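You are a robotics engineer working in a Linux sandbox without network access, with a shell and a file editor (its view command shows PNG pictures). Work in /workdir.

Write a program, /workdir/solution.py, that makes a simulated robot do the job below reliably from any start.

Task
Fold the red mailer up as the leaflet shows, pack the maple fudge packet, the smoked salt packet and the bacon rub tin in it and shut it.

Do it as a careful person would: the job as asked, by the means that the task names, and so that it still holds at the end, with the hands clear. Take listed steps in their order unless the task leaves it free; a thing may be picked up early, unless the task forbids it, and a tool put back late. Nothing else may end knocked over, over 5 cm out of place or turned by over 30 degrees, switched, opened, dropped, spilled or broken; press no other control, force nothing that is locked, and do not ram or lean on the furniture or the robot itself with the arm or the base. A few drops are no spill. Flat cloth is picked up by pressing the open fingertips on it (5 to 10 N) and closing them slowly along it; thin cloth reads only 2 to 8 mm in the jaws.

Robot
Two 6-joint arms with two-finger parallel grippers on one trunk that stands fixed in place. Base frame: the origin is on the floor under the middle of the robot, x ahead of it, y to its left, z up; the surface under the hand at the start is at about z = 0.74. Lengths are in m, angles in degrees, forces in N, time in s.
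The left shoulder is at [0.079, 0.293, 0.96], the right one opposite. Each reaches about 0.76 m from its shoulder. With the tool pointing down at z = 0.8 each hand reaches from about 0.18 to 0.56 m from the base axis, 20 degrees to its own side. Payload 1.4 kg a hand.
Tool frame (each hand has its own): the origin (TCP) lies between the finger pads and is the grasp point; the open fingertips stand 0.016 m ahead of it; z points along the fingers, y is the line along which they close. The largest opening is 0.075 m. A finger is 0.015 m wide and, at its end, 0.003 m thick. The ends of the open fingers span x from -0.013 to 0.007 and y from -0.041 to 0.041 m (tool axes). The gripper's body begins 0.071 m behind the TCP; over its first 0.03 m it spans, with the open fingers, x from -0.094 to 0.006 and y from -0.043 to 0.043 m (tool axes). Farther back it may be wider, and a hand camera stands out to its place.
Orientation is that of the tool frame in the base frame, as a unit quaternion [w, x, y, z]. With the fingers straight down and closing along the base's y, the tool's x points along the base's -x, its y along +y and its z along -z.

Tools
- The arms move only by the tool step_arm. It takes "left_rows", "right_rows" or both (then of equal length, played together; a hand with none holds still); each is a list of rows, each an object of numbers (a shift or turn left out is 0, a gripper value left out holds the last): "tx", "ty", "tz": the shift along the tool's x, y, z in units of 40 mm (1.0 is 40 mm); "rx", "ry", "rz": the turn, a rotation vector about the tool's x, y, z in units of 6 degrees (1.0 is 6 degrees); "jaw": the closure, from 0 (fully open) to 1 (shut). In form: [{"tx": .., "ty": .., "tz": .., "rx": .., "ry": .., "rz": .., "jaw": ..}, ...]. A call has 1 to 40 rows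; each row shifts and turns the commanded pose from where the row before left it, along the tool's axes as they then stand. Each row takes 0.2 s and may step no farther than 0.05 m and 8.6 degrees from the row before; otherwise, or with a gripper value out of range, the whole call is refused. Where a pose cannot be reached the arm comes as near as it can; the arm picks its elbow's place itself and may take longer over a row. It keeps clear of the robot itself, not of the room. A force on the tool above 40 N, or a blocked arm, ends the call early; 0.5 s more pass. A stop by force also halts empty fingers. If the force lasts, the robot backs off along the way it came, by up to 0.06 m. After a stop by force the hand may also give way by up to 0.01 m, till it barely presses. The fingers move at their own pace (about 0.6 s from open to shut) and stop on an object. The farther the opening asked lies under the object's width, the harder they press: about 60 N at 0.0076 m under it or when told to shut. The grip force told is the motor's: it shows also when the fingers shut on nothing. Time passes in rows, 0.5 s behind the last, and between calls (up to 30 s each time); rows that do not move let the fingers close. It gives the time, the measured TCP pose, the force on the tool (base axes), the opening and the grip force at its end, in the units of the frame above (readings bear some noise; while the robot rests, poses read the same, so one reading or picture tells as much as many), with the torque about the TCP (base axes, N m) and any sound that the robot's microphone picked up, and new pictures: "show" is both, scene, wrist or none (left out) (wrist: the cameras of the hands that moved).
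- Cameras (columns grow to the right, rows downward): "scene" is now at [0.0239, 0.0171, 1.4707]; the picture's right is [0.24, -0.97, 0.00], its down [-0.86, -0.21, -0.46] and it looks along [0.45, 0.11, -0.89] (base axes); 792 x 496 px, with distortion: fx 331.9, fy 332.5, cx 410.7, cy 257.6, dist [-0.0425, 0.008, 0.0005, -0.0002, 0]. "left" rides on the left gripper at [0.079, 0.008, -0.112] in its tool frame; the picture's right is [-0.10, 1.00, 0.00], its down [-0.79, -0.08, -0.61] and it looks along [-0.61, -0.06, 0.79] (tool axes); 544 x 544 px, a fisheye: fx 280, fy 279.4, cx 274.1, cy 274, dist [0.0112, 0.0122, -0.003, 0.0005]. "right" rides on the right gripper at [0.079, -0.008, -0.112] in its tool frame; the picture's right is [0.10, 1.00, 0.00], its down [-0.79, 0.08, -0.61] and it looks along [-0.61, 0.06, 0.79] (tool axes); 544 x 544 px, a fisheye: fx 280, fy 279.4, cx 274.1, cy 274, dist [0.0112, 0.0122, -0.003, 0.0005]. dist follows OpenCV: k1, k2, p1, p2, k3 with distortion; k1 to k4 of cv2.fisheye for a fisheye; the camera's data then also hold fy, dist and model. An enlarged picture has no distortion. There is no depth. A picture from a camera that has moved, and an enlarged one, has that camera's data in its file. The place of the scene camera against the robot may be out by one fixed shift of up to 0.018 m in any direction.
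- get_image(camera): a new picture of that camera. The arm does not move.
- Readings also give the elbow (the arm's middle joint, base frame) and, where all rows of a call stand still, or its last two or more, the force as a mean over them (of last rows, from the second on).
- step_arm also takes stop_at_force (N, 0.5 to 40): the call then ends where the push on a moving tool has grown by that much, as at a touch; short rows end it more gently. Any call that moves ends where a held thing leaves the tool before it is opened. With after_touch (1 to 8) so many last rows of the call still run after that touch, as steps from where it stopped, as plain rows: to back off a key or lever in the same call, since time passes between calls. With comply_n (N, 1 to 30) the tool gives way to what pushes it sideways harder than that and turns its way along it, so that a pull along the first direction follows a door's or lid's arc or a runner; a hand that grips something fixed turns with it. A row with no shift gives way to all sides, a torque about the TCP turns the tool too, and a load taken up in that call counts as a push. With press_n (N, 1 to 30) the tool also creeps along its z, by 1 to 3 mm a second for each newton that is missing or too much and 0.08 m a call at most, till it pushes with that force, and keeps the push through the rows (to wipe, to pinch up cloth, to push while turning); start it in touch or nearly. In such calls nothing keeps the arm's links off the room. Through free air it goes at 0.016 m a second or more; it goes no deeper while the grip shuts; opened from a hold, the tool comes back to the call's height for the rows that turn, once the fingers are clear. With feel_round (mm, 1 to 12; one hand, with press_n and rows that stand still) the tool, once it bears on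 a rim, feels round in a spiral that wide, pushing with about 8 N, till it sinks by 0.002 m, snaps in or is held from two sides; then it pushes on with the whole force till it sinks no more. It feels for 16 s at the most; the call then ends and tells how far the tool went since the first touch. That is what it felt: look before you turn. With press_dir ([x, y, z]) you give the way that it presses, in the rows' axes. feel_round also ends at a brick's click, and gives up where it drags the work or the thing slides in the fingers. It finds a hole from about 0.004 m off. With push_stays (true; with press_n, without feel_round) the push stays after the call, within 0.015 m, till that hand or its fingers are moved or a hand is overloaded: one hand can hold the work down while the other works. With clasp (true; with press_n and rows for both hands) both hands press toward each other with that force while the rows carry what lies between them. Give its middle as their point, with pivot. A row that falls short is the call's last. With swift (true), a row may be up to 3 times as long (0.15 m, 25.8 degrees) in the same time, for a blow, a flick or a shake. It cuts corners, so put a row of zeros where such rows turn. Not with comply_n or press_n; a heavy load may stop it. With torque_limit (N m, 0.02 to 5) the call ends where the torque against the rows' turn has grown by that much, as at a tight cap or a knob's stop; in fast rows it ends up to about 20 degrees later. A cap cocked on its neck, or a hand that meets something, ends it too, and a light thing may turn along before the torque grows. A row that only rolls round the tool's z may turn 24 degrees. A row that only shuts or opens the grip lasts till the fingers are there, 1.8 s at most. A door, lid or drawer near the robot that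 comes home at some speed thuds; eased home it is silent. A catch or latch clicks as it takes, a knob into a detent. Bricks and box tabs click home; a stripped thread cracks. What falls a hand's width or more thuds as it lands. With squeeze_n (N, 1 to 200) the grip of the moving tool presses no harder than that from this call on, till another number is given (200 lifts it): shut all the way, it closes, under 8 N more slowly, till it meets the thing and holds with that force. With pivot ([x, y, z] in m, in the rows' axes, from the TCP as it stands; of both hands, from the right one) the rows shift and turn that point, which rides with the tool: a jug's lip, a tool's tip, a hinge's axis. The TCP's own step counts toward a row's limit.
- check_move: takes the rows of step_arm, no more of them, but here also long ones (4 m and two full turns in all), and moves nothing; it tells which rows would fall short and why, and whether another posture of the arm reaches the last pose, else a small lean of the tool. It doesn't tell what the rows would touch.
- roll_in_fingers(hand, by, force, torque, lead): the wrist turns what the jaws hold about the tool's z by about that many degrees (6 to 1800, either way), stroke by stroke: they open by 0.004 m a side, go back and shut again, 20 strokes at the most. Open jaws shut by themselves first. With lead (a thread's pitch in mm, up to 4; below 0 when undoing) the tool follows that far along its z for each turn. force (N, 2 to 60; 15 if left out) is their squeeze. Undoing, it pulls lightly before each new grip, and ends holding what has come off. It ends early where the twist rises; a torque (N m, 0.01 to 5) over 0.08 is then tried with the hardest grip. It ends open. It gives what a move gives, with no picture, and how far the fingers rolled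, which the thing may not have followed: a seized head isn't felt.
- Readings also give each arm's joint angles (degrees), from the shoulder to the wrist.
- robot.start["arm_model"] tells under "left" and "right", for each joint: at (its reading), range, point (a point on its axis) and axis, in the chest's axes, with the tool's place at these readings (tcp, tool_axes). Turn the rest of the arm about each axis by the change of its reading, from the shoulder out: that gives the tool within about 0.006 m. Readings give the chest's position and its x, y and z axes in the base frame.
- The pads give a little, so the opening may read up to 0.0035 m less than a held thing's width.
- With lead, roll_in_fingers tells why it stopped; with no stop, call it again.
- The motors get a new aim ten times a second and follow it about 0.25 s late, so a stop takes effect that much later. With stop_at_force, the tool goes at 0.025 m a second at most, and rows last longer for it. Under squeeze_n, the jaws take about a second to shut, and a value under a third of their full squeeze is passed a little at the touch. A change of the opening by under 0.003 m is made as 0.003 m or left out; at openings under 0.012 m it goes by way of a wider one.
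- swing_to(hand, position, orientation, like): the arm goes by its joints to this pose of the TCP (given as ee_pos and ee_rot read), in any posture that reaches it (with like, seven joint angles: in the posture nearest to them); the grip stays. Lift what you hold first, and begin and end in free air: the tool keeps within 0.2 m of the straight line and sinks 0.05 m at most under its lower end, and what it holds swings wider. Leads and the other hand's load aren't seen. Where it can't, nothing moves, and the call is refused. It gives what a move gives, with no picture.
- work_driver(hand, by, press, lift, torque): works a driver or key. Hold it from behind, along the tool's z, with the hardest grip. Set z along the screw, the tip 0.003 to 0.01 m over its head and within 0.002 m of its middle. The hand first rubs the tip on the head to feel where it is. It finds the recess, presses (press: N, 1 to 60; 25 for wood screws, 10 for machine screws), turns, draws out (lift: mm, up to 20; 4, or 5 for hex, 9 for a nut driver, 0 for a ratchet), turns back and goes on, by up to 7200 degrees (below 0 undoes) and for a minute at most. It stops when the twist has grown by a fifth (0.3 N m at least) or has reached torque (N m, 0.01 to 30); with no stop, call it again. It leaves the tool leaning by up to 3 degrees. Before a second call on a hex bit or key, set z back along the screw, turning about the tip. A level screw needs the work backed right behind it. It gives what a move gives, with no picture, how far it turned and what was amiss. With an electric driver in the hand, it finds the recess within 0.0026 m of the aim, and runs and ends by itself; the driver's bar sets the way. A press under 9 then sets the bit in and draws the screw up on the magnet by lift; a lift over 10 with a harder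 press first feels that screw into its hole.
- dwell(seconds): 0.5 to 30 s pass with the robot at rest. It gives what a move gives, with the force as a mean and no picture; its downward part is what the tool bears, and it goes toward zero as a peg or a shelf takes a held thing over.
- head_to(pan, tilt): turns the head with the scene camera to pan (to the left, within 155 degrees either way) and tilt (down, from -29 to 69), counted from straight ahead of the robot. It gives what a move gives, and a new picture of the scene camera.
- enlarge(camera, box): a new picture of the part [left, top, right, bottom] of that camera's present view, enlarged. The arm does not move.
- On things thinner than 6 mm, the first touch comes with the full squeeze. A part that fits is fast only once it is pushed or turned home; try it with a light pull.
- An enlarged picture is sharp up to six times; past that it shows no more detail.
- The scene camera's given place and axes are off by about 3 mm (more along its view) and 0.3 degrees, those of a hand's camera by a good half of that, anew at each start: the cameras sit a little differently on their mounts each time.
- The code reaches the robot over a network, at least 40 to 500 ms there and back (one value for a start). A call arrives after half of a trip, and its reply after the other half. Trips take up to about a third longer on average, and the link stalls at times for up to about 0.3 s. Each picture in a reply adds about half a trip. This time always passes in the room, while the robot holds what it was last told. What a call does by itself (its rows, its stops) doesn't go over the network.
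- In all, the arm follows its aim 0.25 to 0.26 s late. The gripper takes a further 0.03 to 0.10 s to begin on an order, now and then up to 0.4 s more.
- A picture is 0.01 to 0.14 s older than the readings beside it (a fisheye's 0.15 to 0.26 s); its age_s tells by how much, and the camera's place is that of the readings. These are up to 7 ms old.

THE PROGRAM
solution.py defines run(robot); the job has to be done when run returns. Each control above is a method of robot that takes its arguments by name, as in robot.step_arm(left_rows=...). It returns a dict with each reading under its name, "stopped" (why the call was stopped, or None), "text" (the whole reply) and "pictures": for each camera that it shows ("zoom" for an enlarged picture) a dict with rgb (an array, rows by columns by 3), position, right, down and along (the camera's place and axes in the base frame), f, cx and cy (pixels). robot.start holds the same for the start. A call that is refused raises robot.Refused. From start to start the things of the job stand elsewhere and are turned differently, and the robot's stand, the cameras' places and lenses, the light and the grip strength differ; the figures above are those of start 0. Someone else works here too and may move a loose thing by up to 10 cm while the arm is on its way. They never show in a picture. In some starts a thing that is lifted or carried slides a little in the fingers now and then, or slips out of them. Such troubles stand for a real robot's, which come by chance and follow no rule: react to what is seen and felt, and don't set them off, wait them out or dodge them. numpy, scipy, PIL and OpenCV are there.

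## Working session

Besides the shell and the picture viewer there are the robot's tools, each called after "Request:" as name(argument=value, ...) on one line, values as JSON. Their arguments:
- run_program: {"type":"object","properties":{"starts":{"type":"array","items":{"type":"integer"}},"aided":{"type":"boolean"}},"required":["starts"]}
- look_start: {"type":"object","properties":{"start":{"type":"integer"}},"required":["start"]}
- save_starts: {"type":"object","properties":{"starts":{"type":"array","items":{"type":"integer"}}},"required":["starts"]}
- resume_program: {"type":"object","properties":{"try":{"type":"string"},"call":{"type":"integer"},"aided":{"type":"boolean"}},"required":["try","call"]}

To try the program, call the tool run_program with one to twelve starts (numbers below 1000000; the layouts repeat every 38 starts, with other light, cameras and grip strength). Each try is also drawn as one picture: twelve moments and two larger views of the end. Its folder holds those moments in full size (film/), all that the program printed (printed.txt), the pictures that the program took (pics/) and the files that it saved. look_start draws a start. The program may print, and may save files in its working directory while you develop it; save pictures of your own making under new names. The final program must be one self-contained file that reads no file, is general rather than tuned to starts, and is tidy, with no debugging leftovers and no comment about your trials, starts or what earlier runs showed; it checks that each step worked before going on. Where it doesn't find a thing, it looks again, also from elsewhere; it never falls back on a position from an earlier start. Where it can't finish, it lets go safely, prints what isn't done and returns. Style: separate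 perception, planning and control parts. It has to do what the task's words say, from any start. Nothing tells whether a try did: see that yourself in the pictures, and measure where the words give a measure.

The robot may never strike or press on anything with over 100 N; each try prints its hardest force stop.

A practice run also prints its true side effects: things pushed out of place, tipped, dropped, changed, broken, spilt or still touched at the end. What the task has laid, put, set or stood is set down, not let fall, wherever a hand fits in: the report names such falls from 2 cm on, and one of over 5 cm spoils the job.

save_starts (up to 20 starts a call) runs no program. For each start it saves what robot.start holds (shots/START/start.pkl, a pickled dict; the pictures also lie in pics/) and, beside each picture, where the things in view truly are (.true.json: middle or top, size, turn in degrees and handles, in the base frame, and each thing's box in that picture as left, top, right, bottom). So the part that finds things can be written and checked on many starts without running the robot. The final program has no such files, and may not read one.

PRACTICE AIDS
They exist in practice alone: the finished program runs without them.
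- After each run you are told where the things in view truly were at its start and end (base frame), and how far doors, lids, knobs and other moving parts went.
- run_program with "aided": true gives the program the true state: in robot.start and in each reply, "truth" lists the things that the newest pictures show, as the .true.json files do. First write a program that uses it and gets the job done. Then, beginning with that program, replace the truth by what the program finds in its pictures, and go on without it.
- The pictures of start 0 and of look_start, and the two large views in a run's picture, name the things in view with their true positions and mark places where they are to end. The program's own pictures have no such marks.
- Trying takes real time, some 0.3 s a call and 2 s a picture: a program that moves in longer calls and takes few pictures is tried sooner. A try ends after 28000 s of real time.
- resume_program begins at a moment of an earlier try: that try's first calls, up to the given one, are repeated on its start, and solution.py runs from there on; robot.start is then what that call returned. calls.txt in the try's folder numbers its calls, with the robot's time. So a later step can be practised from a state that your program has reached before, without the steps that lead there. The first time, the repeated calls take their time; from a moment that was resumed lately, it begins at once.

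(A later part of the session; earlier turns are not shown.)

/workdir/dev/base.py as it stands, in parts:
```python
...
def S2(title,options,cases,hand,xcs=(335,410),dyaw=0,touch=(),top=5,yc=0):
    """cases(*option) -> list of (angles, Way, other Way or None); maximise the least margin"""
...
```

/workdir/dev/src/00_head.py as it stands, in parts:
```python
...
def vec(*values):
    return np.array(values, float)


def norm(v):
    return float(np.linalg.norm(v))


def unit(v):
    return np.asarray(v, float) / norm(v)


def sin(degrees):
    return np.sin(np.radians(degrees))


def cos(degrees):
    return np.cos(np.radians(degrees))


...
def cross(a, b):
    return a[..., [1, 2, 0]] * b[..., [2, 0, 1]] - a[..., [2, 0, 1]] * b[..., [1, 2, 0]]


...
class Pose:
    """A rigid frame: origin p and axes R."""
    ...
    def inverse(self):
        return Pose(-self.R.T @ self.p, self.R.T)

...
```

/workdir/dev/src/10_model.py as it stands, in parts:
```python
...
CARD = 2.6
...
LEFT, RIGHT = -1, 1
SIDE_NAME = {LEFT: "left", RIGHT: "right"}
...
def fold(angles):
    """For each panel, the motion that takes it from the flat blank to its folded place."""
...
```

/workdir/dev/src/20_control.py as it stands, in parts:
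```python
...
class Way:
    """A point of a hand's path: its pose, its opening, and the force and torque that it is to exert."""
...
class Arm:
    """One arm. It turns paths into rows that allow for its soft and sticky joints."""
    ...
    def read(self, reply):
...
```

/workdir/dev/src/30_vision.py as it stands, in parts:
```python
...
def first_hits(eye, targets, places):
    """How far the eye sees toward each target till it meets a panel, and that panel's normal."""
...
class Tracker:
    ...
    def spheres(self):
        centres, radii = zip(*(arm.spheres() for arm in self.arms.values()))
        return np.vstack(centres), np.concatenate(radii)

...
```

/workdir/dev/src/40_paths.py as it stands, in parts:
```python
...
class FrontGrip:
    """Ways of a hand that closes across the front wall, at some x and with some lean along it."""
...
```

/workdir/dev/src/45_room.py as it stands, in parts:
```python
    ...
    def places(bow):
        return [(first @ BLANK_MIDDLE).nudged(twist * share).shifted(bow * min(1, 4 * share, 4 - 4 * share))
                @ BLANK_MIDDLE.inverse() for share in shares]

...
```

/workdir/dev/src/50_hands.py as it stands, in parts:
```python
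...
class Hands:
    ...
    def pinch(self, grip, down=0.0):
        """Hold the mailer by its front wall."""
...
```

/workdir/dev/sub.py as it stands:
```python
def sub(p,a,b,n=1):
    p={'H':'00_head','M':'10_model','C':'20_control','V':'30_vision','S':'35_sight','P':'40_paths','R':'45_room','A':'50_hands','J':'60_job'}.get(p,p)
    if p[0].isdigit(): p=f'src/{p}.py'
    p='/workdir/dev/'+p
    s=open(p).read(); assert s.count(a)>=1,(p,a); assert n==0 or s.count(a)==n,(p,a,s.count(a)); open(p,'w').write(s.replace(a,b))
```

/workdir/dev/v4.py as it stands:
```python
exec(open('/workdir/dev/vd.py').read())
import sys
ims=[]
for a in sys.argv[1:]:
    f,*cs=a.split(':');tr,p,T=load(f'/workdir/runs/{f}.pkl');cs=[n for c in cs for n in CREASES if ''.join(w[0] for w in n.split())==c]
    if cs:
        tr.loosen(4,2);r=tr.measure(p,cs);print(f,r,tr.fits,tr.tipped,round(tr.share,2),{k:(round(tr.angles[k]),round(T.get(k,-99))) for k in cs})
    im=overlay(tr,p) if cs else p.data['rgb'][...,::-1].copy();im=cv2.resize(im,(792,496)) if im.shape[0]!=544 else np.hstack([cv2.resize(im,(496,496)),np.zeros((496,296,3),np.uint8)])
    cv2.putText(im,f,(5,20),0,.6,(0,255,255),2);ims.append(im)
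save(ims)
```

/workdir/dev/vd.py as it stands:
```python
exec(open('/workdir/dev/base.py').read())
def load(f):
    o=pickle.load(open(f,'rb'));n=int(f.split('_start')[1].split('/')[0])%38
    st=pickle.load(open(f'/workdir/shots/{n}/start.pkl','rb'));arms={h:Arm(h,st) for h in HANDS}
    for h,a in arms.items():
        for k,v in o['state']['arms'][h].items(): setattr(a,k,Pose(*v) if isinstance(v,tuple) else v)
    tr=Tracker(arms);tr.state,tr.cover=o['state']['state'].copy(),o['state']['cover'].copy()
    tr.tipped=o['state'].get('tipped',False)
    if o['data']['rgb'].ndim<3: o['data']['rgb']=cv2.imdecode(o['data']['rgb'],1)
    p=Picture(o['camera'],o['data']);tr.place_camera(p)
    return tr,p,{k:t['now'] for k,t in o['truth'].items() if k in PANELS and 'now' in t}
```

View /workdir/view/a.png

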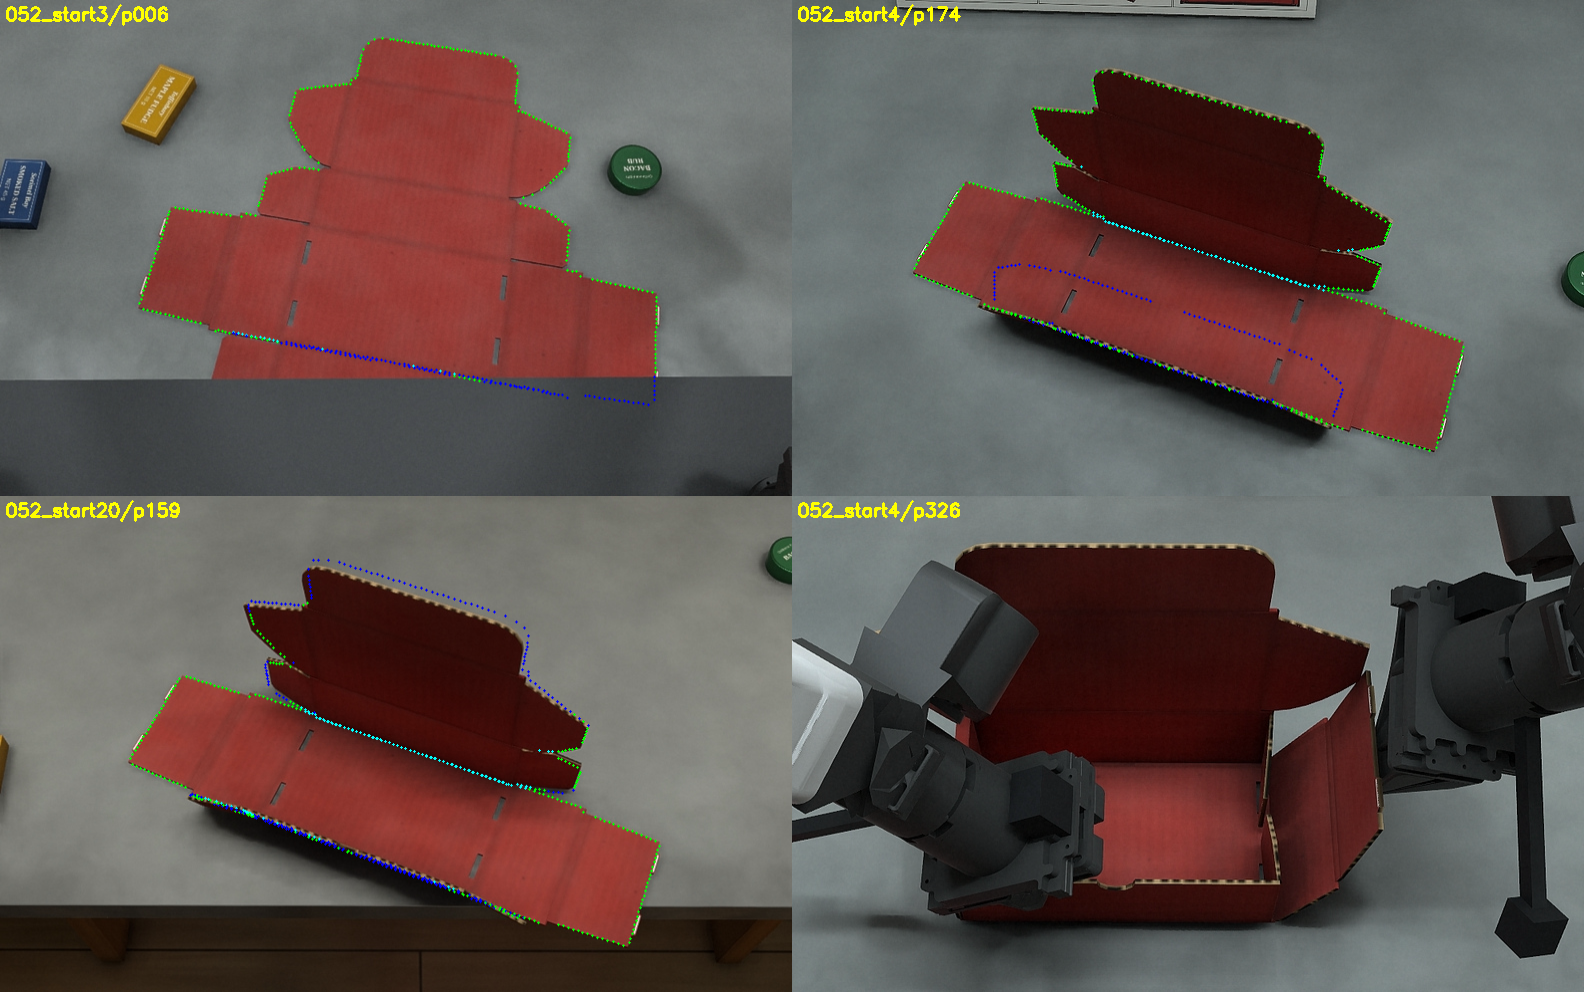

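```bash
cd /workdir; for s in 9 34; do echo "### $s"; grep -v '~~~\|^    \|journey\|===' runs/052_start$s/log.txt | sed 's/stopped in row//;s/; the command.*//;s/(the readings.*//' | cut -c1-130 | awk '/park|bite|While|STOP|fit/ && !f {print} /fold the left side/{f=1} f{print}'; done; grep -v '~~~\|^    \|journey\|===' runs/052_start20/log.txt | sed 's/stopped in row//;s/; the command.*//;s/(the readings.*//' | cut -c1-130 | head -32; head -c 1500 runs/052_start9/calls.txt
```

```text
### 9
[10 8s] park maple fudge packet [431. 316.   0.] 173 -> [428. 352.   0.] 180
While trying to clear the table: the maple fudge packet is not in the fingers
[20 30s] park maple fudge packet [508. 279.   0.] 172 -> [428. 352.   0.] 180
[34 56s] bite grip 1 70 ease 23
[38 65s] bite -0.4
[45 82s] bite 9.5
   STOPPED 47 fold_front_wall>raise_front_wall>move>move  2 (right hand): the force on the tool passed its limit  [0.1, -2.1, -0.8
While trying to raise the front wall:  2 (right hand): the force on the tool passed its limit at 40 N 
[54 92s] park bacon rub tin [ 477. -322.    0.] 0 -> [ 428. -356.    0.] 70
[68 123s] bite grip 1 70 ease 25
[72 132s] bite 9.1
[80 154s] bite 24.5
[88 176s] bite 60.6
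   fit 120 scene 0.51 fold_back_wall>measured
   fit 136 scene 0.15 fold_back_wall>measured
[227 522s] fold the left side
[229 524s]   measured bw~78 | 
[240 547s]   wedged: bw=90 low=4 at[386.  -9. -89.   0.] rerr[  8. -10.  -5.]
[242 553s]   outer up: low=63 lwt=6 liw=6 llw=3 lerr[-27.   9.  -2.] rerr[ 9. -8. -5.]
[244 557s]   half rolled: lbe=97 low=88 lwt=69 liw=32 llw=7 at[390. -14. -92.   0.] lerr[ 2. -6. -2.] rerr[11. -8. -5.]
[250 563s]   rolled: bw=79 lfe=91 lbe=89 lwt=56 liw=105 lerr[18.  2.  9.] rerr[10. -8. -5.]
[253 568s]   pinched 8.5: liw=121 at[387. -10. -90.   3.] lerr[ 5. -4.  2.] rerr[ 8. -9. -5.]
[257 573s]   down 26 0: lwt=61
[262 580s]   pinched 8.5: bw=82 lerr[5. 4. 1.] rerr[ 8. -9. -5.]
While trying to fold the left side: the left hand fell short
   STOPPED 266 fold_side>back_off>withdraw>move>move  3 (left hand): the force on the tool passed its limit a [-2.0, 0.9, 5.5] [0.
FAILURE could not fold the left side
[270 594s]   end real 1621 cpu 28: lwt=58 liw=109 at[388.   2. -90.   0.]
### 34
[10 8s] park maple fudge packet [629. 208.   0.] 36 -> [428. 352.   0.] 0
[24 36s] park bacon rub tin [ 369. -277.    0.] 0 -> [ 428. -344.    0.] 90
[38 64s] bite grip -1 -32 ease 23
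[42 72s] bite 0.3
   STOPPED 45 fold_front_wall>raise_front_wall>move>move  10 (left hand): the force on the tool passed its limit  [0.1, 0.5, 1.9] 
While trying to raise the front wall:  10 (left hand): the force on the tool passed its limit at 40 N 
[52 85s] bite grip -1 -32 ease 22
[56 93s] bite 4.5
[63 108s] bite 12.7
   STOPPED 65 fold_front_wall>raise_front_wall>move>move  3 (left hand): the force on the tool passed its limit a [-2.9, 2.1, 5.5]
While trying to raise the front wall:  3 (left hand): the force on the tool passed its limit at 40 N 
[72 118s] bite grip -1 -32 ease 22
[76 126s] bite 12.2
   STOPPED 80 fold_front_wall>raise_front_wall>move>move  13 (left hand): the held thing left the tool; the comma [-0.6, 0.5, 3.4]
While trying to raise the front wall:  13 (left hand): the held thing left the tool
[87 143s] bite grip -1 -32 ease 22
[91 150s] bite 36.8
[99 171s] bite 66.4
   fit 131 scene 0.56 fold_back_wall>measured
   fit 131 scene 0.57 fold_back_wall>measured
   fit 147 scene 0.11 fold_back_wall>measured
   fit 163 scene 0.59 fold_ears>swing_ear>hold_for
[238 488s] fold the left side
[240 490s]   measured bw~77 | at[379.   7. -88.   0.]
[251 510s]   wedged: bw=89 low=5 at[382.   1. -86.   0.]
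[253 516s]   outer up: low=84 lwt=4 liw=3 llw=5
[255 519s]   half rolled: bw=79 low=89 lwt=71 liw=38 lerr[-1. -7. -9.]
[261 524s]   rolled: lfe=90 lbe=89 lwt=64 liw=100 lerr[15.  3.  4.]
[264 528s]   pinched 8.5: liw=116
While trying to fold the left side: the left hand fell short
FAILURE could not fold the left side
[271 539s]   end real 1653 cpu 30: bw=82 rfe=76 at[367.  24. -77.   0.] lerr[-12. -23.  -0.]
[6 9s]   measured fw~-1 | at[ 453. -147.  -95.    0.]
[6 9s] raise the front wall
[10 9s] clear the table
[10 9s] park maple fudge packet [404. 280.   0.] 131 -> [428. 352.   0.] 180
   STOPPED 16 front_wall>make_room>clear>move_aside>set_down>travel>travel  11 (left hand): the held thing left the tool; the comm
While trying to clear the table:  11 (left hand): the held thing left the tool
[22 32s] clear the table
[22 32s] park maple fudge packet [417. 323.   0.] 154 -> [428. 352.   0.] 180
[36 57s] clear the table
[36 57s] park smoked salt packet [543. 256.   0.] 10 -> [536. 388.   0.] 0
[50 82s] bite grip 1 -70 ease 17
[54 90s] bite -0.8
[61 106s] bite 2.8
   STOPPED 63 fold_front_wall>raise_front_wall>move>move  2 (right hand): the force on the tool passed its limit  [2.1, 1.3, 0.8] 
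While trying to raise the front wall:  2 (right hand): the force on the tool passed its limit at 40 N 
[66 116s]   measured fw~0 | fw=3
[66 116s] raise the front wall
[70 116s] bite grip 1 -70 ease 22
[74 125s] bite 1.4
[81 141s] bite 10.0
[89 162s] bite 24.3
[97 185s] bite 65.4
[100 190s]   measured fw~69 | fw=68 at[ 462. -151. -100.    0.]
[101 190s]   measured fw~69 bw~-1 tipped | 
[101 190s] raise the back wall
[110 207s] carried 1 32 6 to [410.  -0.   0.] -112
[111 207s]   measured  tipped | fw=90 at[ 415.   -6. -112.    0.]
[113 212s]   overbent: fw=143 lfe=-11 rfe=-11 at[ 421.   -3. -113.    1.]
[116 224s]   measured  tipped | fw=92 lfe=-7 rfe=-7 at[ 412.   -7. -112.    0.]
[121 235s]   tipped: fw=86 bw=33 low=4 at[ 420.  -10. -112.   33.] rerr[ 4. -1. -5.]
   MISS left 29 [523.  63. 104.] [ 21.  69.  26.  86.  59. -92.] _wall>start_back_wall>withdraw>move>move
   fit 129 scene 0.56 fold_back_wall>measured
1 3.1 s step_arm
2 7.0 s step_arm
3 8.5 s head_to
4 8.9 s get_image
5 9.9 s enlarge
6 10.5 s enlarge
7 11.5 s get_image
8 12.1 s enlarge
9 12.6 s enlarge
10 13.3 s enlarge
11 16.4 s step_arm
12 16.7 s get_image
13 19.5 s step_arm
14 25.5 s step_arm
15 27.5 s step_arm
16 30.3 s step_arm
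17 30.6 s get_image
18 31.1 s enlarge
19 31.8 s enlarge
20 32.4 s enlarge
21 35.7 s step_arm
22 36.0 s get_image
23 38.9 s step_arm
24 43.2 s step_arm
25 45.0 s step_arm
26 47.5 s step_arm
27 49.7 s step_arm
28 51.5 s step_arm
29 53.1 s step_arm
30 56.1 s step_arm
31 56.4 s get_image
32 56.8 s enlarge
33 57.4 s enlarge
34 57.9 s enlarge
35 61.8 s step_arm
36 62.1 s get_image
37 64.7 s step_arm
38 65.0 s get_image
39 68.2 s step_arm
40 70.2 s step_arm
41 73.5 s step_arm
42 77.3 s dwell
43 79.9 s step_arm
44 81.7 s step_arm
45 82.0 s get_image
46 85.2 s step_arm
47 86.2 s step_arm
48 88.2 s step_arm
49 91.7 s step_arm
50 92.0 s enlarge
51 92.8 s get_image
52 93.3 s enlarge
53 93.9 s enlarge
54 94.5 s enlarge
55 101.0 s step_arm
56 101.3 s get_image
57 104.1 s step_arm
58 108.2 s step_arm
59 110.0 s step_arm
60 113.8 s step_arm
61 116.1 s step_arm
62 117.9 s step_arm
63 119.5 s step_arm
64 123.2 s step_arm
65 123.5 s get_image
66 124.0 s enlarge
67 124.6 s enlarge
68 125.2 s enlarge
69 129.1 s step_arm
70 129.4 s get_image
71 132.1 s step_arm
72 132.4 s get_image
73 135.7 s step_arm
74 137.7 s step_arm
75 140.5 s step_arm
76 144.4 s step_arm
77 148.2 s dwell
78 151.8 s step_arm
79 153.6 s step_arm
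```

```bash
cd /workdir/dev; cat > f3.py <<'E'
import pickle,glob,sys,numpy as np
np.set_printoptions(precision=0,suppress=True,linewidth=200)
for d in sorted(glob.glob(f'/workdir/runs/{sys.argv[1]}*')):
    print(d[-12:]);last=None
    for f in sorted(glob.glob(d+'/p*.pkl')):
        o=pickle.load(open(f,'rb'))
        for h,a in o['state']['arms'].items():
            k=(h,tuple(a['load'].round()))
            if np.linalg.norm(a['load'][:3])>14 and k!=last:
                last=k;print('  ',f[-7:-4],h[0],a['load'][:3],a['sensed_force'],f"{np.linalg.norm(a['sensed_force']):.0f}",'aim-q',np.degrees(a['aim_q']-a['q']).round(1).tolist(),o['where'][-20:])
E
python f3.py 052
```

```text
/052_start17
   089 l [  0.   0. -19.] [-3.  2. 20.] 21 aim-q [0.3, 6.9, 3.7, -0.1, 4.4, -0.2] start_back_wall>note
   101 l [  0.   0. -18.] [-0. -0. 20.] 20 aim-q [0.1, 5.7, 3.5, 5.6, -0.5, 1.9] _wall>lift_back_wall
   120 l [  0.   0. -22.] [ 1.  0. 24.] 24 aim-q [0.0, 6.5, 3.6, 1.3, 5.3, -0.6] rease_back_wall>note
   217 r [  0.   0. -15.] [-4. -6. 17.] 18 aim-q [0.7, 4.3, 1.4, 5.6, 3.8, 0.7] aise_outer_wall>note
   236 l [  0.   0. -26.] [-3.  0. 27.] 27 aim-q [-0.4, 7.1, 4.3, 9.3, -1.7, -0.3] _side>seat_tabs>note
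   236 r [  0.   0. -15.] [ 1.  1. 12.] 12 aim-q [0.3, 2.5, 2.8, 4.6, 2.6, -0.2] _side>seat_tabs>note
/052_start20
   121 l [  0.   0. -19.] [-4.  1. 24.] 25 aim-q [-0.1, 9.1, 3.0, -0.9, 4.9, -1.0] start_back_wall>note
   133 l [  0.   0. -18.] [-2. -1. 24.] 24 aim-q [-0.1, 6.8, 3.7, 4.4, -1.1, -0.0] _wall>lift_back_wall
   152 l [  0.   0. -22.] [ 2.  2. 25.] 25 aim-q [0.5, 8.0, 3.1, -0.3, 4.9, -1.1] rease_back_wall>note
s/052_start3
/052_start34
   123 l [  0.   0. -19.] [ 1. -2. 23.] 23 aim-q [-0.3, 8.1, 2.3, -1.2, 5.0, -1.0] start_back_wall>note
   135 l [  0.   0. -18.] [-2. -0. 23.] 23 aim-q [-0.5, 6.2, 2.9, 4.2, -1.5, 0.3] _wall>lift_back_wall
   154 l [  0.   0. -22.] [-0.  0. 24.] 24 aim-q [-0.2, 7.4, 3.2, -1.3, 4.7, -1.3] rease_back_wall>note
   251 r [  0.   0. -15.] [-2. -6. 16.] 17 aim-q [0.4, 4.3, 1.7, 5.5, 3.9, 0.8] aise_outer_wall>note
s/052_start4
   136 l [  0.   0. -19.] [ 5. -3. 21.] 22 aim-q [-0.2, 6.7, 3.7, 0.5, 4.7, 0.8] start_back_wall>note
   148 l [  0.   0. -18.] [ 0. -0. 21.] 21 aim-q [-0.0, 6.1, 3.3, 6.1, -0.1, 1.9] _wall>lift_back_wall
   167 l [  0.   0. -22.] [ 2. -0. 22.] 22 aim-q [-0.0, 6.7, 3.7, 1.5, 4.5, -0.4] rease_back_wall>note
   266 r [  0.   0. -15.] [-3. -4. 15.] 16 aim-q [0.2, 4.4, 1.8, 7.3, 3.6, 1.0] aise_outer_wall>note
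   283 l [  0.   0. -26.] [-3.  2. 31.] 31 aim-q [-0.2, 7.8, 4.5, 8.4, -2.1, 0.1] _side>seat_tabs>note
   283 r [  0.   0. -15.] [-1. -2. 15.] 15 aim-q [0.0, 4.2, 2.1, 7.1, 3.4, 0.8] _side>seat_tabs>note
   292 l [  0.   0. -26.] [ 1. -0. 27.] 27 aim-q [-0.1, 7.3, 5.1, 9.4, -3.0, 0.7] _side>seat_tabs>note
   292 r [  0.   0. -15.] [-2. -3. 15.] 16 aim-q [0.0, 4.2, 2.2, 7.0, 3.4, 0.8] _side>seat_tabs>note
   324 l [  0.   0. -15.] [-2.  2. 14.] 15 aim-q [-0.1, 4.2, 2.0, 6.1, 3.7, 1.0] aise_outer_wall>note
   342 r [  0.   0. -26.] [ 2.  2. 28.] 28 aim-q [-0.4, 8.0, 5.0, 9.6, -2.5, 0.3] _side>seat_tabs>note
   343 l [  0.   0. -15.] [-1.  2. 16.] 16 aim-q [0.3, 4.4, 2.2, 5.0, 2.6, 0.1] _side>seat_tabs>note
   343 r [  0.   0. -26.] [ 2.  2. 28.] 28 aim-q [-0.4, 8.0, 5.0, 9.6, -2.5, 0.3] _side>seat_tabs>note
   348 l [  0.   0. -15.] [-1.  3. 17.] 17 aim-q [0.3, 4.3, 2.4, 4.8, 2.7, 0.2] _side>seat_tabs>note
s/052_start9
   112 l [  0.   0. -19.] [-0.  1. 24.] 24 aim-q [0.3, 7.8, 3.6, -0.8, 5.7, -0.1] start_back_wall>note
   124 l [  0.   0. -18.] [-1.  1. 23.] 23 aim-q [0.1, 6.2, 3.8, 4.1, -0.5, 1.6] _wall>lift_back_wall
   143 l [  0.   0. -22.] [-1.  1. 26.] 26 aim-q [0.3, 6.5, 3.6, 0.4, 5.3, -0.9] rease_back_wall>note
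   240 r [  0.   0. -15.] [-2. -6. 17.] 18 aim-q [0.6, 4.2, 1.3, 4.8, 3.8, 1.4] aise_outer_wall>note
   257 l [  0.   0. -26.] [-2. -3. 30.] 30 aim-q [-0.3, 7.8, 4.5, 7.0, -1.8, 0.4] _side>seat_tabs>note
   257 r [  0.   0. -15.] [-1. -2. 17.] 17 aim-q [0.2, 3.9, 1.9, 4.4, 2.6, -0.0] _side>seat_tabs>note
```

```bash
cd /workdir/dev; python - <<'E'
from sub import sub
sub('V','''        behind, behind_normal = first_hits(eye, points + rim + 2.5 * away, places)
        on_red = np.isfinite(behind)
        fluted &= np.sum(outward * rays, 1) < -0.35
        edge_on = np.abs(np.sum(normal * rays, 1)) < 0.07
''','''        edge_on, backed = np.abs(np.sum(normal * rays, 1)) < 0.07, np.ones(len(points), bool)
        backed[edge_on] = np.isfinite(first_hits(eye, (points - rim - 2.5 * away)[edge_on], places)[0])
        away[~backed], rim[~backed] = -away[~backed], -rim[~backed]
        backed[edge_on] = np.isfinite(first_hits(eye, (points - rim - 2.5 * away)[edge_on], places)[0])
        behind, behind_normal = first_hits(eye, points + rim + 2.5 * away, places)
        on_red = np.isfinite(behind)
        fluted &= np.sum(outward * rays, 1) < -0.35
''')
sub('V',"& ~same_face & (facing > 0.3)","& ~same_face & (facing > 0.3) & backed")
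sub('V','''    """Which of the points the eye cannot see for the spheres."""''','''    """Which of the points the eye cannot see for the spheres or for the robot's stand."""''')
sub('V','''    return ((off < radii ** 2) & (along > 0) & (along < distance[:, None]) & ~around_eye).any(1)
''','''    (edge, top), (x, _, z) = Arm.STAND_CORNER, (points - eye).T
    under_stand = (eye[2] > top) & ((edge + 8 - eye[0]) * z < (top - eye[2]) * x)
    return ((off < radii ** 2) & (along > 0) & (along < distance[:, None]) & ~around_eye).any(1) | under_stand
''')
E
python v4.py 052_start3/p006:fw 052_start4/p174:bw:fw 052_start20/p159:bw:fw 052_start17/p069:bw:fw 052_start9/p120:bw:fw 052_start34/p163:fw
```

```text
052_start3/p006 True [256] False 0.98 {'front wall': (1, 0)}
052_start4/p174 True [453] False 0.68 {'back wall': (89, 89), 'front wall': (68, 68)}
052_start20/p159 True [431] False 0.58 {'back wall': (88, 90), 'front wall': (69, 69)}
052_start17/p069 True [454, 436] False 0.89 {'back wall': (-2, 0), 'front wall': (61, 62)}
052_start9/p120 True [445] True 0.87 {'back wall': (11, 12), 'front wall': (89, 86)}
052_start34/p163 True [470] False 0.66 {'front wall': (69, 69)}
```

View /workdir/view/a.png

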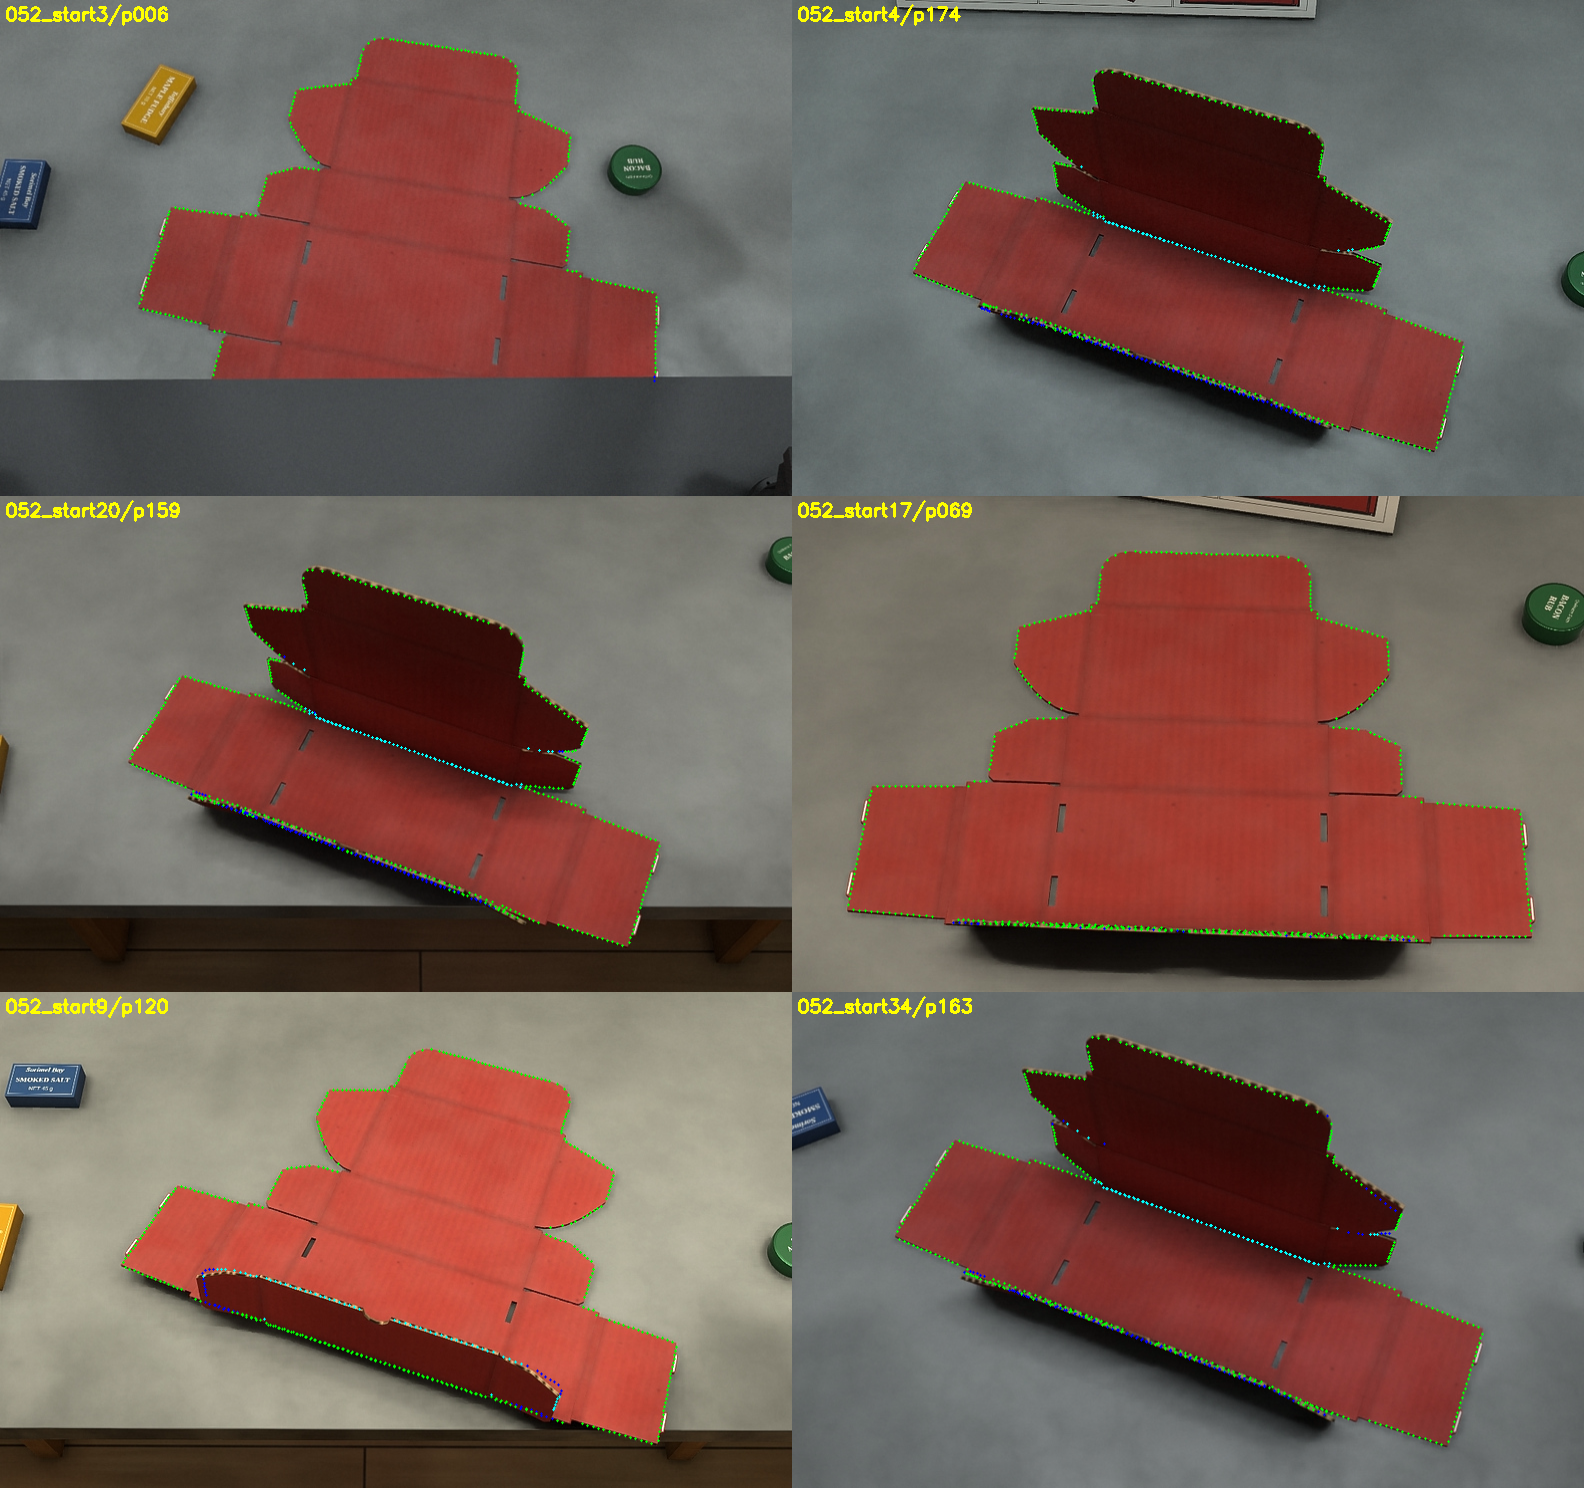

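```bash
cd /workdir/dev; python - <<'E'
from sub import sub
sub('V','''        self.noise = np.hypot(0.5, np.select([self.border, self.stripe], [0.4, 0.6], 1.2) * self.scale)
''','''        crowded = np.zeros(len(self.points), bool)
        for name in set(panel[edge_on]):
            crowded |= np.abs(places[name].inverse()(self.points)[:, 2] - CARD / 2) < 4
        self.noise = np.hypot(0.5, np.select([crowded, self.border, self.stripe], [1.8, 0.4, 0.6], 1.2) * self.scale)
''')
E
python v4.py 052_start3/p006:fw 052_start4/p174:bw:fw 052_start20/p159:bw:fw 052_start17/p069:bw:fw 052_start9/p120:bw:fw 052_start34/p163:fw 052_start20/p160:rbe 052_start17/p113:bw:fw; cat > k11.py <<'E'
exec(open('/workdir/dev/base.py').read())
HG={s:FrontGrip(s,s*50,32,s) for s in(-1,1)}
def lid_pinch(side,A,lean,x,y,width=None,back=0,fw=0):
    z=-unit(vec(side*sin(lean),cos(lean),0));yv=-side*Z
    flat=Pose(vec(side*x,y,CARD/2)-back*z,np.stack([cross(yv,z),yv,z],1))
    return Way(fold(A)['lid']@flat,width=width)
base={'front wall':88,'left front ear':95,'right front ear':95,'left back ear':95,'right back ear':95}
for side in(RIGHT,LEFT):
  def cases(lean,x,y):
    o=HG[-side].pinch(88,10);o.width=2
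    for bw,l,w,b in((77,7,50,70),(77,7,50,0),(77,7,2,0),(97,-20,2,0),(90,-12,40,60)):
        A={**base,'back wall':bw,'lid':l};yield A,lid_pinch(side,A,lean,x,y,w,b),o
  S2(SIDE_NAME[side],[(50,60,70,80),(60,70),(140,150,160)],cases,SIDE_NAME[side],xcs=(370,410),touch=('lid','lid wing'),top=6)
E
sed -n 60,80p base.py; python k11.py
```

```text
052_start3/p006 True [256] False 0.98 {'front wall': (1, 0)}
052_start4/p174 True [461] False 0.89 {'back wall': (89, 89), 'front wall': (68, 68)}
052_start20/p159 True [430] False 0.8 {'back wall': (88, 90), 'front wall': (69, 69)}
052_start17/p069 True [454, 446] False 0.98 {'back wall': (-2, 0), 'front wall': (61, 62)}
052_start9/p120 True [445] True 0.87 {'back wall': (11, 12), 'front wall': (89, 86)}
052_start34/p163 True [471] False 0.94 {'front wall': (69, 69)}
052_start20/p160 True [427] False 0.79 {'right back ear': (-18, -17)}
052_start17/p113 True [502] False 0.18 {'back wall': (39, 39), 'front wall': (85, 85)}
                    elif k[0]!=hand[0] or 'lim' in k: continue
                    elif k[2:] in touch: v=v*4+20
                    worst=min(worst,(v,f'{i}{k}'))
                if worst[0]<cut: break
            if worst[0]<cut: break
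        res.append((worst[0],opt,worst[1]));res.sort(key=lambda t:-t[0])
    print(title,' | '.join(f'{s} {v:.0f} {k}' for v,s,k in res[:top]),flush=True)
right (70, 60, 140) -0 2r:rlw | (50, 60, 140) -0 3r:rlw | (50, 60, 150) -0 3r:rlw | (50, 70, 140) -0 3r:rlw | (50, 60, 160) -0 3r:rlw | (50, 70, 160) -0 3r:rlw
left (70, 60, 140) -0 2l:llw | (50, 60, 140) -0 3l:llw | (50, 60, 150) -0 3l:llw | (50, 70, 140) -0 3l:llw | (50, 60, 160) -0 3l:llw | (50, 70, 160) -0 3l:llw
```

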